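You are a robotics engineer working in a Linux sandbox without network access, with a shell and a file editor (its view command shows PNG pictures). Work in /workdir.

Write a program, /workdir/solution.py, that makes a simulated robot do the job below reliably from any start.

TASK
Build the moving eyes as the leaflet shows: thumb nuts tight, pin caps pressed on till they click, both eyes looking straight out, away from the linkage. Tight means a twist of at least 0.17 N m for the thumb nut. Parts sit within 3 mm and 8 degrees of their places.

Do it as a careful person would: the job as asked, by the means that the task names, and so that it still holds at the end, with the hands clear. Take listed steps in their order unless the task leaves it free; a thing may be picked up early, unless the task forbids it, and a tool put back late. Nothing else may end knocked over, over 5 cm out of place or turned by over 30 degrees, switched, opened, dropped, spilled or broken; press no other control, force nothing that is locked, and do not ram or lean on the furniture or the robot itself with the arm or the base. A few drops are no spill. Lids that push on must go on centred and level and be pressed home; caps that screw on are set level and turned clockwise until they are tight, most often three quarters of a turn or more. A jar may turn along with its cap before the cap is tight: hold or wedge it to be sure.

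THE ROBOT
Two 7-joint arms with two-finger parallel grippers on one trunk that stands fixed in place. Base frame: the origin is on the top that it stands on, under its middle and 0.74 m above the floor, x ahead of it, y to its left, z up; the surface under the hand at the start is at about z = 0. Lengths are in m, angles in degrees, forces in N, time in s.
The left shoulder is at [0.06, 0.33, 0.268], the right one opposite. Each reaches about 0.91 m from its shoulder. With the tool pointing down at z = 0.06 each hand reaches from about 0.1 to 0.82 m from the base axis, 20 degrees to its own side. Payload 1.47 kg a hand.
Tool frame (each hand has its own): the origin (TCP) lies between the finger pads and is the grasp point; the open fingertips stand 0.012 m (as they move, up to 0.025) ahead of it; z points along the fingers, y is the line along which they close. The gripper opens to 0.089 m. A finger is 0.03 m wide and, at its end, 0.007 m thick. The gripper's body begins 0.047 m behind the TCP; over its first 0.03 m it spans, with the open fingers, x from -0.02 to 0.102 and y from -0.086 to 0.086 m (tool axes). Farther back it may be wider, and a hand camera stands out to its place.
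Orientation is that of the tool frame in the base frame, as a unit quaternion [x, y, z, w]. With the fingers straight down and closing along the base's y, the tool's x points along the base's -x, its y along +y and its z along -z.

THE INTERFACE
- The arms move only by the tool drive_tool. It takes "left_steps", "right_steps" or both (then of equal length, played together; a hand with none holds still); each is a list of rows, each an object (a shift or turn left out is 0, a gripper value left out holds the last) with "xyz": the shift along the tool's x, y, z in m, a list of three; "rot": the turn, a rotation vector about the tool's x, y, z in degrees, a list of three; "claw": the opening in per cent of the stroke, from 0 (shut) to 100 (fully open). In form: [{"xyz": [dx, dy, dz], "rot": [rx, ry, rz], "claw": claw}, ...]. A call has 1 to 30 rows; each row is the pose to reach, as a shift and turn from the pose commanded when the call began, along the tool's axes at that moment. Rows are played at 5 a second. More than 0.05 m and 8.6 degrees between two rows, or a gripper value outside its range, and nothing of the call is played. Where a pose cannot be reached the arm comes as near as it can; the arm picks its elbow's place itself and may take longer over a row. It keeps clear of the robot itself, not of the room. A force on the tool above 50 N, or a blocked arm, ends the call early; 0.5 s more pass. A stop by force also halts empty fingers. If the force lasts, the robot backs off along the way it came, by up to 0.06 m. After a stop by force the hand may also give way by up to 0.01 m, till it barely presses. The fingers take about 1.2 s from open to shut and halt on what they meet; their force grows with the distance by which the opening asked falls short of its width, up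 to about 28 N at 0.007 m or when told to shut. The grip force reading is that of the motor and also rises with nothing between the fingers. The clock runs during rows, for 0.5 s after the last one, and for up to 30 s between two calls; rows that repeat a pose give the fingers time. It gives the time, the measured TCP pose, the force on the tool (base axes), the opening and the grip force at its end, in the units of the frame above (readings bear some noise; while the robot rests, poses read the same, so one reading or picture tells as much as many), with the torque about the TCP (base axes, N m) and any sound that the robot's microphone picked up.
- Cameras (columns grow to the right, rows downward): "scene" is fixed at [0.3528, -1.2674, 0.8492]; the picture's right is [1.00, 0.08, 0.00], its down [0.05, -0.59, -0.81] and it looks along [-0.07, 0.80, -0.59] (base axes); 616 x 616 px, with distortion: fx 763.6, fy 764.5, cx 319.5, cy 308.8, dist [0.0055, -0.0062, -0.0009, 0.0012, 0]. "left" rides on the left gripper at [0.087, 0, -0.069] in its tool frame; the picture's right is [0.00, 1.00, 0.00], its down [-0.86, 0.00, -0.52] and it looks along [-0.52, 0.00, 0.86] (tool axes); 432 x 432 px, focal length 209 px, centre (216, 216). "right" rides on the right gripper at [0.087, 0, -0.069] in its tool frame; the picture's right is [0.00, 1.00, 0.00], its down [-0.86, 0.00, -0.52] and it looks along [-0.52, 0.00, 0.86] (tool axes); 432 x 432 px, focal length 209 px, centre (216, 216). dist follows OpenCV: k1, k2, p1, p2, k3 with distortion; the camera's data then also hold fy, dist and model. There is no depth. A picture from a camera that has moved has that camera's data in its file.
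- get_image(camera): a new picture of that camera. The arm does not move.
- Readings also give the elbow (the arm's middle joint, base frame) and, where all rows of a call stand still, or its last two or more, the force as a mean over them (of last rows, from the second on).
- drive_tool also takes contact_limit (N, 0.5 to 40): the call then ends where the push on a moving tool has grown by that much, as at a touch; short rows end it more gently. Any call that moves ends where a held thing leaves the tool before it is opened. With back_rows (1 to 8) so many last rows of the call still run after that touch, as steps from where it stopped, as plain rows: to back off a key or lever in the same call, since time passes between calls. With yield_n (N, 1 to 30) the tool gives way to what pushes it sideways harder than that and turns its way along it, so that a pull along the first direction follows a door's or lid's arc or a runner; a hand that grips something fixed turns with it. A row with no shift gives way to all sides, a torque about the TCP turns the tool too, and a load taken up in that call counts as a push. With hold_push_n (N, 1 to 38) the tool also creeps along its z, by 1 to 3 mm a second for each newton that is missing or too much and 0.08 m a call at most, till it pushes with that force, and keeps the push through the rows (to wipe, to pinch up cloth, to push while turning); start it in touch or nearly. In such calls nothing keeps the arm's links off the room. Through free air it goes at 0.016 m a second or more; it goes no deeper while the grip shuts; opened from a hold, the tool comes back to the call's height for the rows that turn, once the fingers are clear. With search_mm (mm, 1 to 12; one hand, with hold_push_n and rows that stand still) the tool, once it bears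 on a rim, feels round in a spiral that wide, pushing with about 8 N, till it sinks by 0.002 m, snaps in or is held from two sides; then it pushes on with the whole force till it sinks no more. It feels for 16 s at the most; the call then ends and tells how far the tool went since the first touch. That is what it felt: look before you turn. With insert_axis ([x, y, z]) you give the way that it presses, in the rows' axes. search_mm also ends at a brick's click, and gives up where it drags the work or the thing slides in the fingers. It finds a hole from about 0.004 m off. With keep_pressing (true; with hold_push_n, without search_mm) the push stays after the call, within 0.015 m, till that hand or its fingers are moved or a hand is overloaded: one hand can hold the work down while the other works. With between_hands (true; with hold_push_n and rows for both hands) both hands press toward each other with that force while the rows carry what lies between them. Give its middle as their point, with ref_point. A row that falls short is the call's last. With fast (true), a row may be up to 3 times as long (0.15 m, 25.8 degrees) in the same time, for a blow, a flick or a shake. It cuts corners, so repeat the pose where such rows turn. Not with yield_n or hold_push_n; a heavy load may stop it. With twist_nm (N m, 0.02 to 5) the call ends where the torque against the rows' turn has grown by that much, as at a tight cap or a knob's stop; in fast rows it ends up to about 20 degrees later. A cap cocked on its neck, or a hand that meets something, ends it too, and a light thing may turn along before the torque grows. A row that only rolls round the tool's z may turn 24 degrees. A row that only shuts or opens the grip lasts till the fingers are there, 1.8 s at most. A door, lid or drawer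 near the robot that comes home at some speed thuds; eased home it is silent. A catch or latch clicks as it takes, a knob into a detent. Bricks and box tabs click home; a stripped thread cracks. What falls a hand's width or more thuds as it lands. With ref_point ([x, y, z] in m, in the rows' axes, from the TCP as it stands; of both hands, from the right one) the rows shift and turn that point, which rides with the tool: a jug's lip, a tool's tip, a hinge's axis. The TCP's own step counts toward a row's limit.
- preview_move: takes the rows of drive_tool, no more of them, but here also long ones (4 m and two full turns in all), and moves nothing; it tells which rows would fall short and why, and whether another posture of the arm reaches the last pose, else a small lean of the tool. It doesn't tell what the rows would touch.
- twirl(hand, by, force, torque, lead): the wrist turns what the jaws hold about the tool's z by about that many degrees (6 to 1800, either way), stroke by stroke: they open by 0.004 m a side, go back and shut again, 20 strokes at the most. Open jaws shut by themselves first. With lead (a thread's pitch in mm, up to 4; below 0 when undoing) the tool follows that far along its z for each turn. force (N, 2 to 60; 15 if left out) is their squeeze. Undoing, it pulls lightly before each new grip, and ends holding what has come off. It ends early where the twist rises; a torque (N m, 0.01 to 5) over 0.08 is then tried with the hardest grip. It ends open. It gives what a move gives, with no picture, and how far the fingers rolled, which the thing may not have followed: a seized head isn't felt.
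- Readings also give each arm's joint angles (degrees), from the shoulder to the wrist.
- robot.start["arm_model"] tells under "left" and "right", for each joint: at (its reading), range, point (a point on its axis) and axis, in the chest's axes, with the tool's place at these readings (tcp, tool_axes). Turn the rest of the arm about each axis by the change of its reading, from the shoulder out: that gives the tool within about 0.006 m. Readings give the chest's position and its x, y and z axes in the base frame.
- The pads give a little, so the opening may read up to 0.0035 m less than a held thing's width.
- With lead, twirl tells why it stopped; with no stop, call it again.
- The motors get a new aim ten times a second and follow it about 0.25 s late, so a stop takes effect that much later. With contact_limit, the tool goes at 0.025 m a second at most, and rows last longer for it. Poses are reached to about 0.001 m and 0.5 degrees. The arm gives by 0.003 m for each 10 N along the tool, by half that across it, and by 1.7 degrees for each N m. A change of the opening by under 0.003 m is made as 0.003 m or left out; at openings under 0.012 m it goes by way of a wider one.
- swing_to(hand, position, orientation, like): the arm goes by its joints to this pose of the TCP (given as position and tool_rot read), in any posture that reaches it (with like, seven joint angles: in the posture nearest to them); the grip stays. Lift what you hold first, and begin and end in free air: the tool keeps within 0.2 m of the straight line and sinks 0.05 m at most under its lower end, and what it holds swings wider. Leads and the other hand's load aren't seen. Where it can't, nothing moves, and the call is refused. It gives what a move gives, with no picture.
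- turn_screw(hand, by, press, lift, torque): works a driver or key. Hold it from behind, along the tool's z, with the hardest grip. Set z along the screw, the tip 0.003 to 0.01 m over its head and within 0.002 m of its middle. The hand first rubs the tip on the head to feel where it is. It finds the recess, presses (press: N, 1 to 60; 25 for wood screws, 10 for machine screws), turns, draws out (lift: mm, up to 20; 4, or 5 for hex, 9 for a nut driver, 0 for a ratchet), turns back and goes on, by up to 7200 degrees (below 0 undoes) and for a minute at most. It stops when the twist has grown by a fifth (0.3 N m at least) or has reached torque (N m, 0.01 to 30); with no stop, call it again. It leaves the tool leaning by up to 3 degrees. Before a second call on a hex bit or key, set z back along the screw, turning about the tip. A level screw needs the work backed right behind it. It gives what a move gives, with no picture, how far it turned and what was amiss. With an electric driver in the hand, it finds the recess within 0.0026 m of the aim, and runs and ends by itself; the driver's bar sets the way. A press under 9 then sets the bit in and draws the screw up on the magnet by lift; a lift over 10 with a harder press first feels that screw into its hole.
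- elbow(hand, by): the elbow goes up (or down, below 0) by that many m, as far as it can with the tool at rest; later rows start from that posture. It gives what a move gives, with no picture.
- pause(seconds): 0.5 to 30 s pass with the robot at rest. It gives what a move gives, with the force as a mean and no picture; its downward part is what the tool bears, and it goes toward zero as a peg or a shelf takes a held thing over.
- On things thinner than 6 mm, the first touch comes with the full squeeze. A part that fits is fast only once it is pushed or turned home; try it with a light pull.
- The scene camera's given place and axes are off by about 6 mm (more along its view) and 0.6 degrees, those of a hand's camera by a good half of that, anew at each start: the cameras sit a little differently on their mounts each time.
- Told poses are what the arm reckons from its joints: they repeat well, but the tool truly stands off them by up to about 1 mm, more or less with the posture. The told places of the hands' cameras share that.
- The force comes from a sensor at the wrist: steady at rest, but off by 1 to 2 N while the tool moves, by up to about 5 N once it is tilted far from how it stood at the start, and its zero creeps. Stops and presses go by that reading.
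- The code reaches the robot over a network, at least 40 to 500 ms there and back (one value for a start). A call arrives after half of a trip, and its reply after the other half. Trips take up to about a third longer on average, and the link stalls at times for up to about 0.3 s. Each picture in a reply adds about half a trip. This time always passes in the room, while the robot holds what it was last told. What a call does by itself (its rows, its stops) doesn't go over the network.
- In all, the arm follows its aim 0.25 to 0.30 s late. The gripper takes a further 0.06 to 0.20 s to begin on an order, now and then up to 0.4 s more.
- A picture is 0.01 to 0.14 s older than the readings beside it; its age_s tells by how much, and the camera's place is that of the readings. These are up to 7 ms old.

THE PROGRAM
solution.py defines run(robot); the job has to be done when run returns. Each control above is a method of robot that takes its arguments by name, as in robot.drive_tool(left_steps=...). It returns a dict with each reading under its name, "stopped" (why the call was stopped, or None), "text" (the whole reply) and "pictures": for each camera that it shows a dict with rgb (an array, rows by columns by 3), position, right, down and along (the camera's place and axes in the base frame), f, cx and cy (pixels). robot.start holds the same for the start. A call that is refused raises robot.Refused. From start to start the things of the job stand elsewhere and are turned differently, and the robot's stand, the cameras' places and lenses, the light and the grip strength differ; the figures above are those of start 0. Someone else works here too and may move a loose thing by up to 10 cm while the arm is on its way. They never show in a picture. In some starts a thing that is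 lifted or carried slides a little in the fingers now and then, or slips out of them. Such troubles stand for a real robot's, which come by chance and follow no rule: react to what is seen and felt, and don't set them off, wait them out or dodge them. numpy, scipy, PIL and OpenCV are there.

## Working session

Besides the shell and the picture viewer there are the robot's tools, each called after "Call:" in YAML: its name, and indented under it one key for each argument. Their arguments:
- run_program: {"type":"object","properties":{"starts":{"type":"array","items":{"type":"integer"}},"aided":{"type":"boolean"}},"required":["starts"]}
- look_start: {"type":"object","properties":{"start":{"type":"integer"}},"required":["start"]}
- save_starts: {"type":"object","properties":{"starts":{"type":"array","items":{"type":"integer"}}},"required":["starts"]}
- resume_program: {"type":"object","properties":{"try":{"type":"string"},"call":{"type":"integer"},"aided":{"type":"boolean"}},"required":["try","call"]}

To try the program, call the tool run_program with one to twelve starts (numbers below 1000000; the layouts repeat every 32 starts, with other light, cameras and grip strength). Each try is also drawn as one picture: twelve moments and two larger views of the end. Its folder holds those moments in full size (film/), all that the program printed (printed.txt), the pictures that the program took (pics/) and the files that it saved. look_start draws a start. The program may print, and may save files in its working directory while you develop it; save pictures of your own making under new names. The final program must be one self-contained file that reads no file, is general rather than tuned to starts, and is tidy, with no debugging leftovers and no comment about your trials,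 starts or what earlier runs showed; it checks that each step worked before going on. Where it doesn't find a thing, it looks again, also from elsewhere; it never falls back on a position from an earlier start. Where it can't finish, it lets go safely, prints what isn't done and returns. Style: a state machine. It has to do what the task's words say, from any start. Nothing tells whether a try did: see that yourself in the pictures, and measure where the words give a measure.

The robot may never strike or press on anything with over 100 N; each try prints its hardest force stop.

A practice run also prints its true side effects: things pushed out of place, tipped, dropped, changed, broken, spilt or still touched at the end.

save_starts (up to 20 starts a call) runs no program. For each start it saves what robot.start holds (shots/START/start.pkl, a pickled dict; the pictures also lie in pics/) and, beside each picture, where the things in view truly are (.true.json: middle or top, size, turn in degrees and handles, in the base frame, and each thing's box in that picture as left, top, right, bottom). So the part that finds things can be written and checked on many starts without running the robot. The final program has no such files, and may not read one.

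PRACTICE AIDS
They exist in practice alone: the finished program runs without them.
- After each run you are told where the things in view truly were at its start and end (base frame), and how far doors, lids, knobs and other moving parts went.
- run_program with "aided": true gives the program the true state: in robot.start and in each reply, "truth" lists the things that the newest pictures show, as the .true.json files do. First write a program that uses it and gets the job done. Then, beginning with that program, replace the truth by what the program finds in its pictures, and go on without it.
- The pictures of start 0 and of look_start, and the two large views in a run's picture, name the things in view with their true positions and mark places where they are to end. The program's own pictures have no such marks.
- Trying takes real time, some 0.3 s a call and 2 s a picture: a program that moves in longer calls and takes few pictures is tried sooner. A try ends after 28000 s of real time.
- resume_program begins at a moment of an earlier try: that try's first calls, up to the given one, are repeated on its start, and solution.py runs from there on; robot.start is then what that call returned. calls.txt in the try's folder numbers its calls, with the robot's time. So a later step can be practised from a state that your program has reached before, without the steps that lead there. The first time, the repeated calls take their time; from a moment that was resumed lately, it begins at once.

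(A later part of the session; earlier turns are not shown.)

```bash
cd /workdir && cat src/l_plan.py src/la_rescue.py
```

```text
# ---------------------------------------------------------------- choosing grasps and viewpoints

PICK_OPENING, RELEASE_OPENING, SQUEEZE = 12 * MM, 8 * MM, 8 * MM
APPROACH = 0.075
MOST_LEAN_AT_SEAT = 22
LEANS = ((0,), (12, -12, 22, -22), (33, -33, 45, -45))
SKEWS = (0, 20, -20)


def grasp_pose(kind, hold, turn, lean):
    """The tool's pose in a part's frame. At turn 0 the camera is on its -x side; leaning pads take it near their low corner."""
    from_corner = 14 - 0.3 * abs(lean)
    tips = max(kind.tips * (abs(lean) <= MOST_LEAN_AT_SEAT), 1.8 + from_corner * abs(math.sin(math.radians(lean))))
    aside = (16 - from_corner) * np.sign(lean)
    return downward(hold * MM, 0, tips * MM, turn) @ turned(y=lean) @ flat(aside * MM, 0, -finger_reach(kind.width * MM))


def rolled(T, degrees):
    """Tool poses from T on, rolled by up to so many degrees."""
    return [T @ turned(z=roll) for roll in range(0, degrees + 1, 30)]


def finger_gap(T, width, things):
    """The least gap between a hand and some (shape, pose)s, also where a pin points at a finger's face."""
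    fingers = finger_shape(round(width / MM))
    pins = [fingers.distance(carry(inverse(T) @ place, shape.corners)).min()
            for shape, place in things if isinstance(shape, Shape)]
    return min([hand_gap(T, width, things)] + pins)


@dataclasses.dataclass(eq=False)
class Move:
    """How a part is taken, and how it is turned at its place or on which free spot it is set down."""
    score: float
    part: Part
    hand: str
    hold: float
    turn: float
    lean: float
    skew: float = 0.0       # the fingers come down askew by so much and turn the part as they shut
    seat_turn: float = 0.0
    spot: np.ndarray = None
    rest = np.eye(4)

    @property
    def grasp(self):
        return grasp_pose(self.part.kind, self.hold, self.turn, self.lean)

    @property
    def pick(self):
        """The tool's pose in the base frame as the fingers begin to shut."""
        return self.part.pose @ grasp_pose(self.part.kind, self.hold, self.turn + self.skew, self.lean)

    @property
    def width(self):
        return self.part.kind.width * MM

    @property
    def opening(self):
        return self.width + 0.7 * abs(self.skew) * MM + PICK_OPENING


class Planner:
    """Chooses the hand, the grasp and, where one grasp cannot do both ends, a spot to change it."""

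    def __init__(self, mover, bench):
        self.mover, self.bench = mover, bench
        self.failures = []

    def prospect(self, hand, T):
        """From 1 down to 0 at a pose in which this hand has already failed."""
        gaps = [apart(T, U) for failed, U in self.failures if failed == hand]
        return math.prod(1 - math.exp(-(distance / 0.04) ** 2) * (0.4 + 0.6 * math.exp(-(angle / 40) ** 2)) for distance, angle in gaps)

    def comfort(self, hand, T, width, things, wanted, above=None):
        """How well a hand fits in at a pose that it comes down to: from 1 down to 0, and 0 where it does not."""
        above = raised(T, APPROACH) if above is None else above
        checks = (lambda: (carry(T, hand_points(round(width / MM)))[:, 2].min() + 0.3 * MM) / MM,
                  lambda: self.mover.ease(hand, above, T), lambda: (hand_gap(T, width, self.bench.room) - MM) / 0.02,
                  lambda: (finger_gap(T, width, things) - 0.5 * MM) / wanted,
                  lambda: (min(hand_gap(U, width, self.bench.room) for U in between(T, above, 0.04)) - MM) / 0.02)
        least = 1.0
        for check in checks:
            least = min(least, check())
            if least <= 0:
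                return 0.0
        return least * self.prospect(hand, T)

    def at_table(self, move):
        """The comfort of taking a part where it lies."""
        things = self.bench.around(but=move.part) + self.bench.assembly()
        return self.comfort(move.hand, move.pick, move.opening, things, 0.01, backed(move.pick, APPROACH))

    def at_seat(self, move, seat):
        """The comfort of fitting a part; a nut needs room for the strokes of the wrist as well."""
        kind = move.part.kind
        T = raised(seat, (min(kind.proud, 2) + 3.5) * MM) @ turned(z=move.seat_turn) @ move.grasp
        if abs(move.lean) > MOST_LEAN_AT_SEAT * (kind is not NUT) or move.hold not in kind.holds:
            return 0.0
        if kind is EYE and abs(wrap(move.turn - 180)) > 60:
            return 0.0
        if kind is NUT:
            return self.stroke(move.hand, T)[0]
        return self.comfort(move.hand, T, kind.width * MM + RELEASE_OPENING, self.bench.around(but=move.part) + self.bench.assembly(), 0.003)

    def stroke(self, hand, T, joints=None):
        """The comfort and the length in degrees of the best stroke round a nut from a pose, in any posture or in the given one."""
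        options, room = [(0.0, 60)], 1.0
        for length in range(0, 151, 30):
            poses = rolled(T, length)
            room = min(room, self.comfort(hand, poses[-1], NUT.width * MM + PICK_OPENING, self.bench.around(), 0.003))
            ease = self.mover.ease(hand, raised(T, APPROACH), *poses) if joints is None else self.mover.ease_from(hand, joints, poses)
            if min(room, ease) <= 0:
                break
            if length >= 60:
                options.append((min(room, ease) * length / 150, length))
        return max(options)

    def work(self, hand, T, kind):
        """The poses that the hand goes through as it fits a part at a pose."""
        return rolled(T, self.stroke(hand, T)[1] if kind is NUT else 0)

    def grasps(self, part, leans, awkward=False):
        """The moves by which a part can be taken, the best first; if awkward, also askew or by its ends."""
        kind, moves = part.kind, []
        turns, holds, skews = range(0, 360, 15 if kind.round else 180), kind.holds, SKEWS[:1]
        if awkward and not kind.round:
            end = round(kind.shape.corners[:, 0].max() / MM) - 15
            holds, skews = (*holds, end, -end), SKEWS
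        for hand, *style in itertools.product(HANDS, holds, turns, leans, skews):
            move = Move(0.0, part, hand, *style)
            move.score = self.at_table(move) * (1 - abs(move.lean) / 60) * (1 - abs(move.skew) / 40)
            if move.score > 0.02:
                moves.append(move)
        return sorted(moves, key=lambda move: -move.score)

    def direct(self, grasps, seat, known):
        """The best of these grasps that also fits the part, or None; known keeps the comforts at the seat."""
        best = None
        for grasp, seat_turn in ((grasp, turn) for grasp in grasps for turn in grasp.part.kind.like):
            if best and grasp.score < best.score:
                break
            move = dataclasses.replace(grasp, seat_turn=seat_turn)
            key = move.hand, move.lean, move.hold * (-1 if seat_turn == 180 else 1), (move.turn + seat_turn) % 360
            if key not in known:
                known[key] = self.at_seat(move, seat)
            move.score = min(move.score, known[key]) * (1 - self.awkwardness(move, seat))
            if known[key] > 0.03 and (best is None or move.score > best.score):
                best = move
        return best

    def awkwardness(self, move, seat):
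        """A small cost for a wrist that is far turned, and for an iris that looks away from the camera."""
        shoulder = self.mover.rig.arms[move.hand]
        rolls = [wrap(yaw_of(T @ move.grasp) - shoulder.polar(T[:3, 3])[1])
                 for T in (move.part.pose, seat @ turned(z=move.seat_turn))]
        rolls = [wrap(roll - 180) for roll in rolls]
        cost = (abs(rolls[0]) + abs(rolls[1]) + abs(rolls[0] - rolls[1])) / 4000
        return cost + (abs(wrap(move.turn - 180)) / 300 if move.part.kind is EYE else 0.0)

    def free_spots(self, hands, near):
        """Bare spots with room around them that these hands reach well, the best first."""
        bench, cells = self.bench, self.bench.relief.cells[::2, ::2]
        bare = ndimage.distance_transform_edt(bench.relief.bare)[::2, ::2] * Relief.STEP
        cells, bare = cells[bare > 0.03], bare[bare > 0.03]
        room = np.min([shape.distance(carry(inverse(T), cells + UP * 5 * MM)) for shape, T in bench.clutter() + bench.room], axis=0)
        radii = {hand: np.linalg.norm(cells[:, :2] - arm.shoulder[:2], axis=1) for hand, arm in self.mover.rig.arms.items()}
        reach = np.min([0.22 - abs(radii[hand] - 0.48) for hand in hands] + [radii[hand] - 0.2 for hand in HANDS] + [cells[:, 0] - 0.1], axis=0)
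        scores = np.minimum(np.minimum(room, bare + 0.02), np.minimum(reach + 0.02, 0.085)) - 0.05 * np.linalg.norm(cells - near, axis=1)
        spots = []
        for cell in cells[np.argsort(-np.where((room > 0.035) & (reach > 0), scores, -1))][:((room > 0.035) & (reach > 0)).sum()]:
            if len(spots) < 6 and all(np.linalg.norm(cell - spot) > 0.07 for spot in spots):
                spots.append(cell)
        return spots

    def set_down(self, move, spot, yaw):
        """The move that leaves the part on a spot, scored by how well it goes there."""
        place = flat(*spot[:2], 0, yaw) @ move.rest
        things = self.bench.clutter() + self.bench.room
        outline = carry(place, move.part.kind.shape.corners) + UP * 5 * MM
        gap = min(shape.distance(carry(inverse(T), outline)).min() for shape, T in things if T is not move.part.pose)
        comfort = self.comfort(move.hand, place @ move.grasp, move.opening, self.bench.around(but=move.part) + self.bench.assembly(), 0.01)
        return dataclasses.replace(move, spot=place, score=min(move.score, comfort, gap / 0.025))

    def relay(self, grasps, seat, known, leans):
        """The best move that sets a part down where a second grasp can fit it, or None."""
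        firsts = [move for hand in HANDS for move in [move for move in grasps if move.hand == hand][:1]]
        best = None
        for first, hands in ((first, {first.hand, hand}) for first in firsts for hand in HANDS):
            for spot in self.free_spots(hands, first.part.pose[:3, 3])[:3]:
                for move in sorted((self.set_down(first, spot, yaw) for yaw in range(0, 360, 30)), key=lambda move: -move.score):
                    if move.score < (1.15 * best.score if best else 0.02):
                        break
                    there = dataclasses.replace(first.part, pose=move.spot)
                    onward = self.direct(self.grasps(there, leans), seat, known)
                    if onward and (best is None or min(move.score, onward.score) > best.score):
                        best = dataclasses.replace(move, score=min(move.score, onward.score))
                    if first.part.kind.like is ANY_TURN:
                        break
                if best and best.score > 0.7 * first.score:
                    return best
        return best

    def choose(self, step):
        """The best move toward a step, or None. Plain grasps are weighed first, and awkward ones only at need."""
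        seat, known = self.bench.plate @ self.bench.seat(step), {}
        parts = sorted((part for part in self.bench.loose if part.kind is step.kind), key=lambda part: -part.trust)
        grasps, moves = {part: [] for part in parts}, []
        for leans in LEANS[:2]:
            for part in parts:
                grasps[part] = sorted(grasps[part] + self.grasps(part, leans), key=lambda move: -move.score)
                moves += filter(None, [self.direct(grasps[part], seat, known)])
                if any(move.score > 0.45 and move.part.merit > 0.5 for move in moves):
                    return max(moves, key=lambda move: move.score + move.part.trust)
        for part in parts:
            if not grasps[part] or grasps[part][0].score < 0.4:
                grasps[part] = self.grasps(part, sum(LEANS, ()), awkward=True)
                moves += filter(None, [self.direct(grasps[part], seat, known)])
            relay = self.relay(grasps[part], seat, known, LEANS[0]) or self.relay(grasps[part], seat, known, LEANS[1])
            if relay:
                moves.append(dataclasses.replace(relay, score=0.6 * relay.score))
        return max(moves, key=lambda move: move.score, default=None)


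class Scout:
    """Chooses where a camera should look next: at what was seen least, and where a part went missing."""

    def __init__(self, mover, bench):
        self.mover, self.bench = mover, bench
        cells = table_grid(0.03, -0.02, 0.86, -0.72, 0.72).reshape(-1, 3)
        behind = carry(inverse(bench.floor), cells)[:, 1]
        reach = np.min([np.linalg.norm(cells[:, :2] - arm.shoulder[:2], axis=1) for arm in mover.rig.arms.values()], axis=0)
        self.cells = cells[(behind < 0.09) & (behind > -0.55) & (reach > 0.09) & (reach < 0.78)]
        self.wanted = np.ones(len(self.cells))
        self.stations = [station for hand in HANDS for station in self.stations_of(hand)]

    def in_sight(self, camera, spheres):
        """Which cells lie well within the picture from a camera pose, near and not behind the spheres."""
        x, y, z = carry(inverse(camera), self.cells).T
        across, down = abs(x) / np.maximum(z, 1e-3), y / np.maximum(z, 1e-3)
        rays = self.cells - camera[:3, 3]
        distances, offsets = np.linalg.norm(rays, axis=1), spheres[:, :3] - camera[:3, 3]
        along = rays / distances[:, None] @ offsets.T
        behind = ((offsets ** 2).sum(1) - along ** 2 < (spheres[:, 3] + 0.01) ** 2) & (along > 0) & (along < distances[:, None])
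        framed = (across < 0.92) & (down > -0.92) & ((down < 0.15) | ((down < 0.55) & (across < 0.3)))
        return framed & (distances < 0.5) & ~behind.any(1)

    def stations_of(self, hand):
        """Yields (hand, pose, cells in sight) for high poses all over an arm's reach."""
        arm = self.mover.rig.arms[hand]
        for radius, bearing, roll in itertools.product((0.3, 0.43, 0.56), range(-90, 91, 20), (45, 110, 180, 250, 315)):
            T = flat(*arm.shoulder[:2], 0, bearing) @ downward(radius, 0, 0.29, roll)
            if hand_gap(T, STROKE, self.bench.room) > 0.025 and self.mover.ease(hand, T) > 0.4:
                spheres = np.vstack([self.mover.rivals[hand], links(arm.spheres(self.mover.posture(hand, T)[1]), last=4)])
                yield hand, T, self.in_sight(T @ NOMINAL_MOUNT, spheres)

    def close_ups(self, point):
        """(hand, pose, line of sight, worth) for the poses that show a point from near by."""
        things, options = self.bench.clutter(), []
        for hand, yaw, (back, height) in itertools.product(HANDS, range(0, 360, 30), ((0.04, 0.12), (0.07, 0.17), (0.15, 0.2), (-0.15, 0.17))):
            T = flat(*point[:2], 0, yaw) @ downward(-back, 0, height)
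            if hand_gap(T, STROKE, self.bench.room + things) > 0.02 and (ease := self.mover.ease(hand, T)) > 0.15:
                options.append((hand, T, unit(point - (T @ NOMINAL_MOUNT)[:3, 3]), min(ease, 0.5) - height - 0.5 * abs(back)))
        return options

    def note(self, view):
        seen = self.in_sight(view.camera, view.robot)
        seen[seen] = view.unhidden(self.cells[seen], self.bench.room + self.bench.assembly())
        self.wanted[seen] *= 0.01

    def doubt(self, point, radius):
        """Asks for new looks around a point."""
        self.wanted = np.maximum(self.wanted, 3 * np.exp(-(np.linalg.norm(self.cells[:, :2] - point[:2], axis=1) / radius) ** 2))

    def next_station(self, least=0.0):
        """Takes the most telling station off the list; None if none would show so many wanted cells."""
        weights = self.wanted * ~np.any([shape.distance(carry(inverse(T), self.cells + UP * MM)) < 0
                                         for shape, T in self.bench.room + self.bench.assembly()[:1]], axis=0)
        if self.bench.plate is not None:
            weights = weights * np.clip((0.75 - np.linalg.norm(self.cells - self.bench.plate[:3, 3], axis=1)) / 0.25, 0.02, 1)
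        gains = [weights[seen].sum() for _, _, seen in self.stations]
        if not gains or max(gains) <= least:
            return None
        worths = [(gain > least) * gain * (0.4 if self.mover.parked(hand) else 1) for gain, (hand, _, _) in zip(gains, self.stations)]
        hand, T, seen = self.stations.pop(int(np.argmax(worths)))
        self.wanted[seen] *= 0.6
        return hand, T


# ---------------------------------------------------------------- standing a fallen part up

@dataclasses.dataclass(eq=False)
class Rescue:
    """How a part that lies anyhow is taken, and in which pose it is let go."""
    score: float
    part: Part
    pick: np.ndarray
    width: float
    rest: np.ndarray        # its pose over the spot as it is let go
    hand: str = None
    spot: np.ndarray = None

    @property
    def grasp(self):
        return inverse(self.part.pose) @ self.pick

    @property
    def opening(self):
        return self.width + RELEASE_OPENING


def pinches(part):
    """Yields the nearly level lines along which a part can be pinched, with its width there and the points that bear."""
    kind, up = part.kind, part.pose[2, :3]
    body = np.vstack([solid.corners for solid in kind.shape.solids[:2 if kind is MOTOR else 1]])
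    low, high = body.min(0), body.max(0)
    ticks = [np.linspace(a + MM, b - MM, round((b - a) / (2 * MM))) for a, b in zip(low, high)]
    options = [(axis, high[k] - low[k], itertools.product(*ticks[:k], [(low[k] + high[k]) / 2], *ticks[k + 1:]))
               for k, axis in enumerate(np.eye(3))]
    if kind.round:
        waist = [kind.shape.solids[0].centre] if kind is EYE else [UP * z for z in ticks[2]]
        angles = math.atan2(up[0], -up[1]) + np.radians(np.arange(0, 180, 20))
        options = [(np.array([math.cos(a), math.sin(a), 0]), kind.width * MM, waist) for a in angles] + options[2:] * (kind is SPACER)
    for axis, width, points in options:
        if abs(axis @ up) < (0.3 if kind.round else 0.6) and width < STROKE - RELEASE_OPENING:
            yield part.pose[:3, :3] @ axis, width, carry(part.pose, list(points))


def clutches(line, width, points, hand, floor):
    """Yields tool poses that shut along a line on these points and keep the hand over a level, each with how firm it holds."""
    reach, anchors = finger_reach(width), []
    for point in sorted(points, key=lambda point: np.linalg.norm(point - points.mean(0))):
        if all(np.linalg.norm(point - anchor) > 0.3 * np.ptp(points, axis=0).max() for anchor in anchors):
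            anchors.append(point)
    down = unit(line * line[2] - UP)
    for y, lean, anchor, aside, depth in itertools.product((line, -line), (-42, *range(-30, 71, 10)), anchors, (-12, -7, 0, 7, 12), (2, 5, 9)):
        T = pose(anchor, np.c_[np.cross(y, down), y, down]) @ turned(y=lean) @ flat(aside * MM, 0, depth * MM - reach)
        T = raised(T, max(0.0, floor + 1.5 * MM - carry(T, hand)[:, 2].min()))
        x, _, z = carry(inverse(T), points).T
        inside = np.sort(np.minimum(0.015 - abs(x), reach - z))[-3:]
        yield T, np.clip(inside.mean() / (4 * MM), 0, 1) ** 0.5 * (1 - abs(x.mean()) / 0.2)


def landings(part, line):
    """Turns that bring a part toward upright before it is let go, and for each what it is worth once the part has settled."""
    corners = carry(pose(axes=part.pose[:3, :3]), part.kind.shape.corners - part.kind.middle)
    aside = unit(np.cross(line, UP))
    axes = [unit(np.cross(part.pose[:3, 2], UP) + 1e-6 * line)] if tilt_of(part.pose) < 160 else [line, -line, aside, -aside]
    turns, worths = [], []
    for axis in axes:
        angles = tilt_of(part.pose) % 3 + np.arange(-30, 151, 3)
        R = Rotation.from_rotvec(np.outer(angles, axis), degrees=True).as_matrix()
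        heights = np.pad(-(R[:, 2] @ corners.T).min(1), 1, constant_values=1.0)
        rests = np.arange(len(angles))
        for _ in angles:
            rests += np.argmin([heights[rests + 1], heights[rests], heights[rests + 2]], axis=0).choose([0, -1, 1])
        tilts = np.degrees(np.arccos(np.clip(R[rests, 2] @ part.pose[:3, 2], -1, 1)))
        gained = tilt_of(part.pose) - tilts
        worth = np.where(tilts < 10, 1.0, np.where(gained > 40, 0.02 if part.kind is EYE else 0.5, 0.02 * (gained > -10)))
        turns.append(R)
        worth = np.mean([ndimage.minimum_filter1d(worth, size) for size in (3, 5, 7, 9)], axis=0)
        worths.append(worth * np.clip(1 - abs(angles - angles[rests]) / 80, 0, 1))
    turns = np.vstack(turns)
    return turns, np.concatenate(worths), (turns[:, 2] @ corners.T).min(1)


def rescues(part):
    """The ways to take a part and let it go low over the table, judged by the hand's own shape alone; the best first."""
    middle, options = carry(part.pose, part.kind.middle), []
    for line, width, points in pinches(part):
        hand = hand_points(round((width + RELEASE_OPENING) / MM))
        hand = hand[ConvexHull(hand).vertices]
        turns, worths, feet = landings(part, line)
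        for T, firmness in clutches(line, width, points, hand, max(0.0, carry(part.pose, part.kind.shape.corners)[:, 2].min())):
            if firmness > 0.6:
                falls = np.maximum(feet - (turns[:, 2] @ (carry(T, hand) - middle).T).min(1) + 1.5 * MM, 0)
                leans = np.degrees(np.arccos(np.clip(-turns[:, 2] @ T[:3, 2], -1, 1)))
                scores = worths * np.exp(-falls / 0.014) * (falls < 0.025) * (leans < 75) * (1 - leans / 200)
                k = scores.argmax()
                rest = pose(UP * (falls[k] - feet[k]), turns[k] @ part.pose[:3, :3]) @ pose(-part.kind.middle)
                options.append(Rescue(scores[k] * firmness * (1 - (180 - tilt_of(T)) / 200), part, T, width, rest))
    return sorted((option for option in options if option.score > 0.01), key=lambda option: -option.score)


def plan_rescue(planner, part):
    """The best rescue that an arm can make among the things that stand around, or None."""
    bench, best = planner.bench, None
    things = bench.around(but=part) + bench.assembly()
    spots = {hand: planner.free_spots([hand], part.pose[:3, 3])[:4] for hand in HANDS}
    for option in rescues(part)[:2500]:
        if best and option.score < 1.2 * best.score:
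            break
        room = (finger_gap(option.pick, option.opening, things + [(part.kind.shape, part.pose)]) - 0.5 * MM) / (2 * MM)
        if option.score * min(room, 1.0) <= (1.1 * best.score if best else 0.0):
            continue
        for hand in HANDS:
            comfort = planner.comfort(hand, option.pick, option.opening, [], MM, backed(option.pick, APPROACH))
            move = dataclasses.replace(option, hand=hand, score=min(room, comfort))
            for spot, yaw in itertools.product(spots[hand], range(0, 360, 45)):
                if option.score * math.sqrt(move.score) <= (1.1 * best.score if best else 0.0):
                    break
                found = planner.set_down(move, spot, yaw)
                found.score = option.score * math.sqrt(max(found.score, 0.0))
                if found.score > (best.score if best else 0.0):
                    best = found
    return best
```

```bash
cd /workdir && sed -n 1,330p src/m_job.py
```

```text
# ---------------------------------------------------------------- the job

TIGHT = 0.25            # N m
THREAD_PITCH = 1.0      # mm
MOST_PRESS = 44.0       # N
TRIES_PER_STEP = 20
LOOKS_PER_SEARCH = 14
PROBES = ((0, 0, 0), (0.8, 0, 0), (-0.8, 0, 0), (0, 0.7, 0), (0, -0.7, 0), (0, 0, 1), (0, 0, -1), (1.6, 0, 0), (-1.6, 0, 0),
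          (0.8, 0.7, 0), (-0.8, -0.7, 0), (0.8, -0.7, 0), (-0.8, 0.7, 0))      # mm along and across the fingers, degrees


class GiveUp(Exception):
    """The job cannot be finished."""


State = enum.Enum("State", "ORIENT FIND_PLATE CALIBRATE REVIEW SURVEY CHOOSE SEARCH APPROACH GRASP SET_DOWN CARRY AIM INSERT "
                           "RUN_DOWN RELEASE PRESS VERIFY TIGHTEN RECOVER HUNT RESCUE RESUME INSPECT RETIRE END")


class Job:
    """The state machine: each state is the method of its name and returns the next state."""

    def __init__(self, robot):
        self.rig = Rig(robot)
        self.mover = Mover(self.rig)
        self.bench = self.planner = self.scout = None
        self.first_views = []
        self.uncalibrated = list(HANDS)
        self.move = self.in_hand = self.missing = None
        self.slack_nuts = [step.name for step in STEPS if step.kind is NUT]
        self.tries = self.looks = self.insertions = 0
        self.doubtful, self.doubts = False, collections.Counter()

    def run(self):
        state = State.ORIENT
        while state is not State.END:
            try:
                state = getattr(self, state.name.lower())()
            except Trouble as trouble:
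                print(f"{self.step.name if self.step else 'end'}, {state.name.lower()}: {trouble}")
                if isinstance(trouble, NoWay) and self.planner:
                    self.planner.failures.append((trouble.hand, trouble.goal))
                self.tries += 1
                state = State.RECOVER if self.tries <= TRIES_PER_STEP + 3 else State.RETIRE
            except GiveUp as reason:
                print(f"Giving up: {reason}.")
                state = State.RETIRE
        undone = [step.name for step in STEPS if self.bench is None or step.name not in self.bench.fitted]
        print("Not done: " + ", ".join(undone) + "." if undone else "The moving eyes are built.")

    # ------------------------------------------------------------ helpers

    @property
    def step(self):
        """The first step of the leaflet that is not done."""
        return next((step for step in STEPS if self.bench is None or step.name not in self.bench.fitted), None)

    @property
    def hand(self):
        return self.move.hand

    @property
    def tool(self):
        return self.rig.tool(self.hand)

    def held(self):
        """The part in the hand as a list of (shape, pose)."""
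        return [] if self.in_hand is None else [(self.move.part.kind.shape, self.tool @ self.in_hand)]

    def hold(self, in_hand):
        """Notes the pose of the part in the tool's frame, or None for an empty hand."""
        self.in_hand = in_hand
        points = [] if in_hand is None else carry(in_hand, self.move.part.kind.shape.edges[::6, :3])
        self.mover.loads[self.hand] = np.reshape(points, (-1, 3))

    def travel(self, hand, goal, *onward):
        self.mover.room, self.mover.clutter = self.bench.room, self.bench.clutter()
        self.mover.travel(hand, goal, *onward)

    def look_round(self, hand):
        """Takes a picture and learns from it what lies on the table."""
        view = self.rig.look(hand)
        if self.bench.plate is not None and hand not in self.uncalibrated and visible_share(view, self.bench.plate, self.bench.room) > 0.6:
            self.bench.follow_plate([view], self.held())
        shown = self.bench.take_in(view, self.held())
        self.scout.note(view)
        if self.missing:
            self.missing.note(view)
        self.mover.room = self.bench.room
        return view, shown

    def look_from(self, hand, T):
        """Looks round from a pose with the fingers wide open; None if the hand does not get there."""
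        try:
            self.travel(hand, T)
        except NoWay:
            return None
        if self.rig.width(hand) < 0.8 * STROKE:
            self.rig.grip(hand, STROKE)
        return self.look_round(hand)[0]

    def look_at(self, point):
        """Views of a point from up to three sides."""
        options, views = self.scout.close_ups(point), []

        def worth(option):
            hand, T, sight, worth = option
            fresh = min((np.linalg.norm(sight - unit(point - view.eye)) for view in views), default=0.0)
            return worth + min(fresh, 0.9) - 0.3 * apart(self.rig.tool(hand), T)[0]

        for _ in range(9):
            if options and len(views) < 3:
                options.sort(key=worth)
                hand, T, *_ = options.pop()
                views += filter(None, [self.look_from(hand, T)])
        return views

    def explore(self, least=0.0):
        """Looks from the most telling station that a hand gets to; None if there is none."""
        while station := self.scout.next_station(least):
            if view := self.look_from(*station):
                return view
        return None

    def lower(self, goal, limit, pace=3 * MM, via=()):
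        """Moves gently toward a pose until it is reached or the push has grown by the limit; tells whether it touched."""
        pace = max(pace, apart(self.tool, goal)[0] / 25)
        rows = self.rig.rows(self.hand, [*via, *between([self.tool, *via][-1], goal, pace), goal])
        if self.rig.drive(self.hand, rows, contact_limit=limit)["stopped"]:
            self.check_held()
            return True
        if apart(self.tool, goal)[0] > 4 * MM:
            raise NoWay(self.hand, goal)
        return False

    def close_in(self, goal):
        """Brings the open fingers gently round a part."""
        if self.lower(goal, 6) and apart(self.tool, goal)[0] > 2.5 * MM:
            self.planner.failures.append((self.hand, goal))
            raise Trouble("the fingers met something on the way down")

    def rise(self, height):
        self.rig.line(self.hand, raised(self.tool, height))

    def back_off(self, distance):
        self.rig.line(self.hand, backed(self.tool, distance), 0.025, rest=0)

    def holding(self):
        return self.in_hand is not None and self.rig.width(self.hand) > self.move.width - SQUEEZE + 3.5 * MM

    def check_held(self):
        if self.in_hand is not None and not self.holding():
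            raise Trouble(f"the {self.move.part.kind.name} is no longer in the hand")

    def squeeze(self):
        """Shuts the fingers on the part; opens them again if what they meet has not its width."""
        self.rig.grip(self.hand, self.move.width - SQUEEZE)
        width = self.rig.width(self.hand)
        if abs(width - self.move.width + MM) > 3.4 * MM:
            self.let_go(self.tool[:3, 3])
            raise Trouble(f"the fingers shut to {width / MM:.1f} mm")

    def let_go(self, point):
        """Opens the fingers. The part counts as missing near a point until it has been seen again."""
        self.hold(None)
        self.missing = Hunt(self.bench, self.move.part.kind, point)
        self.rig.grip(self.hand, max(self.move.width + RELEASE_OPENING, self.rig.width(self.hand) + 4 * MM))

    def seat(self):
        """The place of the part in the hand, in the base frame."""
        return self.bench.plate @ self.bench.seat(self.step) @ turned(z=self.move.seat_turn)

    def seated_tool(self, turn=0.0):
        """The tool's pose with the held part in its place."""
        seat = self.seat()
        return flat(*seat[:3, 3], yaw_of(seat) + turn) @ inverse(self.in_hand)

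    # ------------------------------------------------------------ getting to know the bench

    def orient(self):
        """Finds the plane of the leaflets, and with it the wall, from small steps of both cameras."""
        points = np.zeros((0, 3))
        for roll in (0, 70, 70, 70):
            for hand in HANDS:
                start = self.rig.tool(hand)
                if roll:
                    start = start @ turned(z=-roll * np.sign(self.rig.robot.start[hand + "_joint angles"][6]))
                    start = pose(self.first_views[3 * HANDS.index(hand)].tool[:3, 3], start[:3, :3])
                    self.rig.line(hand, start)
                back = unit((self.rig.arms[hand].shoulder - start[:3, 3]) * [1, 1, 0])
                views = [self.rig.look(hand)]
                for k in (1, 2):
                    self.rig.line(hand, pose(k * (0.022 * back + 0.015 * UP)) @ start)
                    views.append(self.rig.look(hand))
                points = np.vstack([points, corner_points(views)])
                self.first_views += views
            floor, count = leaning_plane(points, np.arange(-200, 20, 0.5), 5 * MM)
            if count >= 25:
                break
        else:
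            raise GiveUp("the leaflet is not to be seen")
        self.first_views = self.first_views[2::3]
        self.lay_out(floor, None)
        return State.FIND_PLATE

    def lay_out(self, floor, plate):
        """Starts the picture of the bench afresh from the first views."""
        tints = {hand: table_tint([view for view in self.first_views if view.hand == hand], floor) for hand in HANDS}
        self.bench = Bench(floor, tints, [np.zeros(3)] + [arm.shoulder for arm in self.rig.arms.values()])
        self.bench.plate, self.mover.room = plate, self.bench.room
        self.planner, self.scout = Planner(self.mover, self.bench), Scout(self.mover, self.bench)

    def find_plate(self):
        """Looks for the plate, in the first pictures and then from elsewhere."""
        views = self.first_views if self.bench.plate is None else []
        looks = itertools.chain(views, (self.explore() for _ in range(LOOKS_PER_SEARCH)))
        found = (find_plate(view, self.bench.room, self.bench.fitted.values()) for view in looks if view)
        self.bench.plate = next((T for T in found if T is not None), None)
        if self.bench.plate is None:
            raise GiveUp("the plate is not to be seen")
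        for view in views:
            self.bench.take_in(view)
        return State.CALIBRATE if self.uncalibrated else State.CHOOSE

    def calibrate(self):
        """Learns how a hand's camera sits on its mount by looking at the plate from several sides."""
        hand, centre = self.uncalibrated[0], self.bench.plate[:3, 3]
        arm, views = self.rig.arms[hand], []
        radius, bearing = arm.polar(centre)
        middle = flat(*arm.shoulder[:2], 0, bearing) @ flat(np.clip(radius, 0.3, 0.62))
        rolls = np.array([45, 135, 225, 315])[::1 if self.rig.joints(hand)[6] > 0 else -1]
        for roll, (ahead, aside, height) in zip(rolls, ((-0.03, 0.07, 0.23), (0.03, 0, 0.14), (-0.03, -0.07, 0.21), (0.03, 0, 0.13))):
            for shift, turn, lift in itertools.product((0, 0.06, 0.12), (0, 25, -25), (0, 0.06)):
                T = middle @ flat(yaw=roll + turn) @ downward(ahead + shift, aside, height + lift)
                if self.planner.comfort(hand, T, STROKE, self.bench.clutter(), 0.03) > 0.3:
                    with contextlib.suppress(NoWay):
                        self.travel(hand, T)
                        views.append(self.look_round(hand)[0])
                        break
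        views = [view for view in views if visible_share(view, self.bench.plate, self.bench.room) > 0.5]
        if len(views) >= 2:
            mount, plate, support = calibrate(views, self.bench.plate, self.bench.room)
            if support < 0.7 - 0.05 * self.tries:
                self.tries += 1
                if self.tries > 5:
                    raise GiveUp("the plate does not look as it should")
                return State.FIND_PLATE
            self.rig.mounts[hand], self.bench.plate = mount, plate
            self.first_views += views
        self.uncalibrated.remove(hand)
        return State.CALIBRATE if self.uncalibrated else State.REVIEW

    def review(self):
        """Goes through the pictures taken so far once more, now that the cameras' mounts are known."""
        for view in self.first_views:
            view.mount = self.rig.mounts[view.hand]
        self.lay_out(foot_line(self.first_views, self.bench.tints, self.bench.floor), self.bench.plate)
        for view in self.first_views:
            self.bench.take_in(view)
            self.scout.note(view)
        return State.SURVEY

    def survey(self):
        """Looks over the table until little of it is unseen."""
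        return State.SURVEY if self.explore(least=5.0) else State.CHOOSE

    # ------------------------------------------------------------ fetching a part

    def choose(self):
        """Picks a part, a hand and a grasp for the next step."""
        if self.tries > TRIES_PER_STEP:
            raise GiveUp("too many tries have failed")
        if self.missing:
            return State.HUNT
        if self.doubtful:
            return State.INSPECT
        if self.step is None:
            return State.RETIRE
        if self.slack_nuts and all(name in self.bench.fitted for name in self.slack_nuts):
            return State.TIGHTEN
        self.move = self.planner.choose(self.step)
        return State.APPROACH if self.move else State.SEARCH

    def search(self):
        """Looks again from elsewhere for a part that is missing or seems out of reach."""
        self.looks += 1
        seen = [part for part in self.bench.loose if part.kind is self.step.kind]
        for part in seen:
            self.scout.doubt(part.pose[:3, 3], 0.08)
        if self.looks == LOOKS_PER_SEARCH // 2 and not seen:
            self.missing = Hunt(self.bench, self.step.kind, self.bench.plate[:3, 3])
        elif self.looks > LOOKS_PER_SEARCH or not self.explore():
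            raise GiveUp(f"no {self.step.kind.name} was found within reach")
        return State.CHOOSE

    def sight(self, view, part, least):
        """Measures the part to be taken from near by; returns by what distance and angle it differs from the plan."""
        planned, kind = self.move.part.pose, part.kind
        T, support = seek(view, kind, part.pose, self.bench.assembly())
        if part not in self.bench.loose or support < least:
            self.bench.loose = [known for known in self.bench.loose if known is not part]
            self.scout.doubt(planned[:3, 3], 0.12)
            raise Trouble(f"the {kind.name} is not where it was")
        part.pose = flat(*T[:3, 3], yaw_of(planned) + kind.askew(T, planned))
        self.move.part = part
        return apart(part.pose, planned)

    def approach(self):
        """Goes over the part and makes sure that it still lies there."""
        move, part, kind = self.move, self.move.part, self.move.part.kind
        self.travel(self.hand, backed(move.pick, APPROACH), move.pick)
        self.rig.grip(self.hand, move.opening)
        view, shown = self.look_round(self.hand)
        seen = next((seen for seen in shown if seen.kind is kind and apart(seen.pose, part.pose)[0] < 0.02), part)
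        distance, angle = self.sight(view, seen, 0.5)
        if distance > 0.012 or angle > 12 or self.planner.at_table(move) < min(0.3, 0.5 * move.score):
            self.tries += 0.5
            return State.CHOOSE
        return State.GRASP

    def grasp(self):
        """Goes down around the part, shuts the fingers and lifts it."""
        move, kind = self.move, self.move.part.kind
        self.rig.line(self.hand, backed(move.pick, (kind.height + 0.012) / -move.pick[2, 2]))
        self.close_in(move.pick)
        if self.sight(self.rig.look(self.hand), move.part, 0.4)[0] > 2.5 * MM:
            self.close_in(move.pick)
        self.bench.loose.remove(move.part)
```

```bash
cd /workdir && sed -n 330,650p src/m_job.py
```

```text
        self.bench.loose.remove(move.part)
        self.squeeze()
        in_hand = inverse(self.tool) @ move.part.pose @ flat(move.hold * MM) @ turned(z=move.skew) @ flat(-move.hold * MM)
        if not kind.round:
            in_hand[:3, :3] = inverse(move.grasp)[:3, :3]
        in_hand[1, 3] = 0.0
        self.hold(in_hand)
        self.insertions = 0
        self.back_off(APPROACH)
        return State.CARRY if move.spot is None else State.SET_DOWN

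    def set_down(self):
        """Leaves the part on a free spot of the table."""
        move, goal = self.move, self.move.spot @ inverse(self.in_hand)
        self.travel(self.hand, raised(goal, 0.04), goal)
        self.lower(raised(goal, -2 * MM), 4, 2 * MM)
        self.let_go(move.spot[:3, 3])
        if isinstance(move, Move):
            self.missing = None
            self.bench.note(Part(move.part.kind, move.spot, 0.6, 0.3))
        clear = backed(self.tool, 0.025)
        self.rig.follow(self.hand, [clear, *between(clear, raised(clear, 0.05))])
        self.look_round(self.hand)
        self.tries += 1
        return State.CHOOSE

    # ------------------------------------------------------------ fitting it

    def measure(self):
        """Takes a picture and measures the held part, the plate and the parts that bear the place."""
        self.check_held()
        view, kind = self.rig.look(self.hand), self.move.part.kind
        guess, spin = self.tool @ self.in_hand, 0.01 if kind.like is ANY_TURN else 2 if kind.round else 0.6
        T, support = fit([view], kind.shape, guess, spread(1.2, 0.6, 0.5, 0.3, 0.3, spin), frame=self.tool)
        slid = fit([view], kind.shape, guess, spread(2.5, 0.6, 2.5, 0.3, 4, spin), frame=self.tool)
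        if slid[1] > 1.2 * support:
            T, support = slid
        if support > 0.3:
            self.hold(inverse(self.tool) @ T)
        if not self.bench.follow_plate([view], self.held()):
            raise Trouble("the plate is not where it was")
        for name in {name for name, _, _ in self.step.points} - {"plate"}:
            self.bench.follow_part(name, [view], self.held())

    def carry(self):
        """Takes the part over the plate, a little aside so that the camera sees its place."""
        goal = self.seated_tool()
        lift = max(self.bench.top() + 0.016 - self.seat()[2, 3], (self.step.kind.entry + 16) * MM)
        beside = [raised(goal, lift) @ flat(y=side * 0.026) for side in (1, -1, 0)]
        comforts = [self.planner.comfort(self.hand, T, self.rig.width(self.hand), [], 1.0e-3) for T in beside]
        self.travel(self.hand, beside[int(np.argmax(np.minimum(comforts, [0.5, 0.5, 0.1])))],
                    *self.planner.work(self.hand, goal, self.step.kind))
        self.measure()
        return State.CARRY if apart(self.seated_tool(), goal)[0] > 0.015 else State.AIM

    def aim(self):
        """Brings the part just over its pins and lines it up with them."""
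        hover = raised(self.seated_tool(), (self.step.kind.entry + 4) * MM)
        over = raised(hover, self.tool[2, 3] - hover[2, 3])
        self.rig.follow(self.hand, between(self.tool, over, 0.02) + between(over, hover, 0.02))
        self.measure()
        self.rig.line(self.hand, raised(self.seated_tool(), (self.step.kind.entry + 2) * MM))
        return State.INSERT

    def probe(self):
        """Tries a long part lightly at places round the aim until it goes in; returns the pose to go down to, or None."""
        for x, y, yaw in PROBES:
            goal = flat(*carry(flat(yaw=yaw_of(self.tool)), (x * MM, y * MM, 0))) @ self.seated_tool(yaw)
            over, inside = (raised(goal, (self.step.kind.entry + height) * MM) for height in (2, -3.5))
            if not self.lower(inside, 3, 0.45 * MM, via=[raised(self.tool, max(0.0, over[2, 3] - self.tool[2, 3])), over]):
                return goal
        return None

    def insert(self):
        """Lowers the part; where it bears on a rim, feels for the hole."""
        kind = self.step.kind
        goal = raised(self.seated_tool(), kind.proud * MM) if kind.round else self.probe()
        if goal is not None:
            self.lower(raised(goal, -3 * MM), 5, 1.5 * MM)
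            if kind is NUT or (kind.round and self.tool[2, 3] - goal[2, 3] > 2 * MM):
                self.rig.drive(self.hand, [{}] * 5, hold_push_n=8 if kind is NUT else 12, search_mm=3, insert_axis=(-self.tool[2, :3]).tolist())
            elif self.tool[2, 3] - goal[2, 3] > 2 * MM:
                self.lower(raised(goal, -3 * MM), 10, MM)
            if self.tool[2, 3] - goal[2, 3] < (1.7 if kind is NUT else 2.2) * MM:
                return State.RUN_DOWN if kind is NUT else State.RELEASE
        self.insertions += 1
        self.rise(self.seated_tool()[2, 3] + (kind.entry + 12) * MM - self.tool[2, 3])
        if self.insertions >= 3:
            raise Trouble(f"the {kind.name} does not go down")
        return State.CARRY

    def stroke_length(self):
        return self.planner.stroke(self.hand, self.tool, self.rig.joints(self.hand))[1]

    def stroke(self, degrees):
        """Turns the nut between the fingers by one stroke and rolls the open hand back; tells whether it is tight."""
        start = self.tool
        stopped = self.rig.call("twirl", hand=self.hand, by=degrees, lead=THREAD_PITCH, torque=TIGHT)["stopped"] or ""
        if stopped and "torque asked" not in stopped:
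            raise Trouble(f"the nut does not turn as it should: {stopped}")
        back = wrap(yaw_of(self.tool) - yaw_of(start) + 90) - 90
        count = max(1, math.ceil(abs(back) / 22))
        self.rig.drive(self.hand, [{"rot": [0, 0, back * k / count]} for k in range(1, count + 1)])
        return bool(stopped)

    def run_down(self):
        """Turns the nut down until it nearly touches the strap, which would tip under a single tight nut."""
        self.hold(None)
        self.missing = Hunt(self.bench, NUT, self.tool[:3, 3])
        length, gap = self.stroke_length(), NUT.proud
        for _ in range(40):
            degrees = min(length, 360 * (gap - 0.3) / THREAD_PITCH)
            if self.stroke(degrees):
                return State.RELEASE
            view, gap = self.rig.look(self.hand), gap - THREAD_PITCH * degrees / 360
            self.bench.follow_plate([view])
            T, support = fit([view], NUT.shape, raised(self.seat(), gap * MM), spread(0.2, 0.2, 3, 0.3, 0.3, 0.01))
            if support < 0.3:
                raise Trouble("the nut is not on its stud")
            gap = (T[2, 3] - self.seat()[2, 3]) / MM
            if gap < 0.7:
                return State.RELEASE
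        raise Trouble("the nut does not go down its stud")

    def release(self):
        """Opens the fingers and lifts them off the part."""
        kind = self.step.kind
        self.let_go(self.tool[:3, 3])
        self.rise(0.016 if kind is CAP else 0.05)
        return State.PRESS if kind is CAP else State.VERIFY

    def press(self):
        """Presses the cap with the shut fingertips, keeping them over the pin, until it clicks."""
        seat = self.seat()
        goal = flat(*seat[:2, 3], seat[2, 3] + CAP.height + finger_reach(0), yaw_of(self.tool) + 180) @ DOWN @ turned(y=self.move.lean)
        self.rig.line(self.hand, raised(goal, 0.012))
        self.rig.grip(self.hand, 0.0)
        idle = self.rig.force(self.hand)
        self.lower(raised(goal, -2 * MM), 4)
        anchor, pushed, clicked = self.tool[:3, 3], np.zeros(3), "heard" in self.rig.state
        while not clicked and (self.rig.force(self.hand) - idle)[2] < MOST_PRESS - 5 and pushed[2] > -0.026:
            step = (anchor - self.tool[:3, 3]) * [1, 1, 0] - 1.5 * MM * UP
            pushed += step
            reply = self.rig.drive(self.hand, [{"xyz": (step @ self.tool[:3, :3]).tolist()}])
            clicked = "snap" in str(reply.get("heard"))
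            if reply["stopped"]:
                break
        depth = self.tool[2, 3] - goal[2, 3]
        self.rig.drive(self.hand, [{"xyz": (k * -pushed / 3 @ self.tool[:3, :3]).tolist()} for k in (1, 2, 3)])
        self.rise(0.04)
        if not clicked and depth > 1.5 * MM:
            raise Trouble("the cap did not click")
        return State.VERIFY

    def verify(self):
        """Looks whether the part sits in its place."""
        step, view = self.step, self.rig.look(self.hand)
        if not self.bench.follow_plate([view]):
            raise Trouble("the plate is not where it was")
        T = self.bench.seen_in_place(step, [view])
        if T is None:
            raise Trouble(f"the {step.kind.name} is not seen in its place")
        return self.accept(T)

    def accept(self, T):
        """Enters the part of the step as fitted, at the pose at which it was seen."""
        step, T = self.step, inverse(self.bench.plate) @ T
        self.bench.fitted[step.name] = Part(step.kind, flat(*T[:2, 3], step.z * MM, yaw_of(T)))
        self.missing, self.tries, self.looks = None, 0, 0
        self.doubtful |= self.step is None
        self.planner.failures.clear()
        print(f"The {step.name} is in its place.")
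        return State.CHOOSE

    def go_over(self, step):
        """Brings an open hand over a nut or cap that is on its pin; returns the tool's pose for gripping it in its place."""
        part = Part(step.kind, self.bench.plate @ self.bench.seat(step))
        moves = [Move(0.0, part, hand, 0, turn, 0) for hand in HANDS for turn in range(0, 360, 30)]
        self.move = max(moves, key=lambda move: self.planner.at_seat(move, part.pose)
                        - np.dot(apart(self.rig.tool(move.hand), move.pick), (0.2, 0.0005)))
        self.travel(self.hand, raised(self.move.pick, 0.035), *self.planner.work(self.hand, self.move.pick, step.kind))
        self.rig.grip(self.hand, self.move.opening)
        if not self.bench.follow_plate([self.rig.look(self.hand)]):
            raise Trouble("the plate is not to be seen")
        goal = self.bench.plate @ self.bench.seat(step) @ self.move.grasp
        if apart(goal, self.move.pick)[0] > 0.01:
            raise Trouble("the plate is not where it was")
        return goal

    def tighten(self):
        """Takes hold of a nut that has been run down and turns it until it is tight."""
        name = self.slack_nuts[-1]
        goal = self.go_over(next(step for step in STEPS if step.name == name))
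        self.rig.line(self.hand, raised(goal, 0.02))
        self.close_in(raised(goal, 0.5 * MM))
        length = self.stroke_length()
        if not any(self.stroke(length) for _ in range(1800 // length)):
            raise Trouble(f"the {name} does not get tight")
        self.rise(0.035)
        self.slack_nuts.remove(name)
        print(f"The {name} is tight.")
        return State.CHOOSE

    # ------------------------------------------------------------ troubles and the end

    def recover(self):
        """Gets the hand clear after a trouble and takes stock."""
        if self.bench is None:
            raise GiveUp("the arms do not move")
        if self.uncalibrated:
            return State.FIND_PLATE if self.bench.plate is None else State.CALIBRATE
        if self.move is None:
            return State.CHOOSE
        self.doubtful |= bool(self.bench.fitted) and (self.in_hand is not None or self.missing is not None)
        if self.holding():
            with contextlib.suppress(NoWay):
                self.rise(max(0.0, self.bench.top() + 0.016 - (self.tool @ self.in_hand)[2, 3]))
            moves = [self.planner.set_down(dataclasses.replace(self.move, score=1.0), spot, yaw)
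                     for spot in self.planner.free_spots([self.hand], self.tool[:3, 3]) for yaw in range(0, 360, 45)]
            if not moves:
                raise GiveUp("there is no free spot on the table")
            self.move = max(moves, key=lambda move: move.score)
            return State.SET_DOWN
        if self.in_hand is not None:
            self.let_go(self.tool[:3, 3])
            self.scout.doubt(self.tool[:3, 3], 0.15)
        if self.tool[2, 3] < 0.11:
            with contextlib.suppress(NoWay):
                self.back_off(min(0.13 - self.tool[2, 3], APPROACH))
        self.look_round(self.hand)
        return State.CHOOSE

    def hunt(self):
        """Examines one place after another for a missing part, and looks farther afield when none is left."""
        hunt = self.missing
        point = hunt.next_place()
        if point is not None and len(views := self.look_at(point)) > 1:
            hunt.examine(views, point)
        if not hunt.sure():
            if hunt.hopeless() or (point is None and not self.explore()):
                self.missing = None
            return State.CHOOSE
        part, seat = hunt.found, self.bench.plate @ self.bench.seat(self.step)
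        self.bench.clear(part)
        if tilt_of(part.pose) < 10 and abs(part.pose[2, 3]) < 4 * MM:
            self.bench.note(Part(part.kind, flat(*part.pose[:2, 3], 0, yaw_of(part.pose)), part.merit, 0.25))
            self.missing = None
            return State.CHOOSE
        if apart(part.pose, seat)[0] > (part.kind.proud + 2) * MM or max(tilt_of(part.pose), abs(part.kind.askew(part.pose, seat))) > 6:
            return State.RESCUE
        return State.RESUME if part.kind.proud else self.accept(part.pose)

    def rescue(self):
        """Takes a part that has fallen over or onto the plate, to stand it up on the table."""
        part = self.missing.found
        self.missing = Hunt(self.bench, part.kind, part.pose[:3, 3])
        move = plan_rescue(self.planner, part)
        if move is None:
            self.tries += 4
            raise Trouble(f"the fallen {part.kind.name} cannot be taken hold of")
        self.move = move
        self.travel(self.hand, backed(move.pick, APPROACH), move.pick)
        self.rig.grip(self.hand, move.opening)
        self.rig.line(self.hand, backed(move.pick, 0.04))
        self.close_in(move.pick)
        self.squeeze()
        self.hold(inverse(self.tool) @ part.pose)
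        if self.lower(raised(backed(self.tool, 0.01), 0.03), 12, 2 * MM):
            self.let_go(part.pose[:3, 3])
            self.planner.failures.append((self.hand, move.pick))
            raise Trouble(f"the fallen {part.kind.name} is caught")
        return State.SET_DOWN

    def resume(self):
        """Goes back to a nut or cap that is on its pin but may not be home."""
        height = self.missing.found.pose[2, 3] - self.step.z * MM
        self.missing = Hunt(self.bench, self.step.kind, self.missing.found.pose[:3, 3])
        goal = self.go_over(self.step)
        if self.step.kind is CAP:
            return State.PRESS
        self.rig.line(self.hand, raised(goal, 0.02))
        self.close_in(raised(goal, max(height, 0.5 * MM)))
        return State.RUN_DOWN

    def inspect(self):
        """Looks the assembly over from several sides; a part that is not in its place counts as missing."""
        centre = self.bench.plate[:3, 3]
        views = self.look_at(centre + UP * 0.03)
        if not views or not self.bench.follow_plate(views):
            self.scout.doubt(centre, 0.2)
            self.tries += 3
            return State.FIND_PLATE
        self.doubtful = False
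        for step in self.bench.uncovered():
            if self.doubts[step] < 2 and self.bench.seen_in_place(step, views) is None:
                print(f"The {step.name} is no longer seen in its place.")
                self.doubts[step] += 1
                self.missing = Hunt(self.bench, step.kind, (self.bench.plate @ self.bench.fitted.pop(step.name).pose)[:3, 3])
                self.doubtful = True
                break
        return State.CHOOSE

    def retire(self):
        """Lets go of what is still held, on whatever lies under it, and lifts the hands clear of the work."""
        if self.in_hand is not None:
            with contextlib.suppress(Trouble):
                self.lower(raised(self.tool, -self.tool[2, 3]), 4)
            with contextlib.suppress(Trouble):
                self.let_go(self.tool[:3, 3])
                self.back_off(APPROACH)
        for hand in HANDS if self.bench else ():
            with contextlib.suppress(Trouble):
                self.mover.park(hand)
        return State.END


def run(robot):
    Job(robot).run()
```

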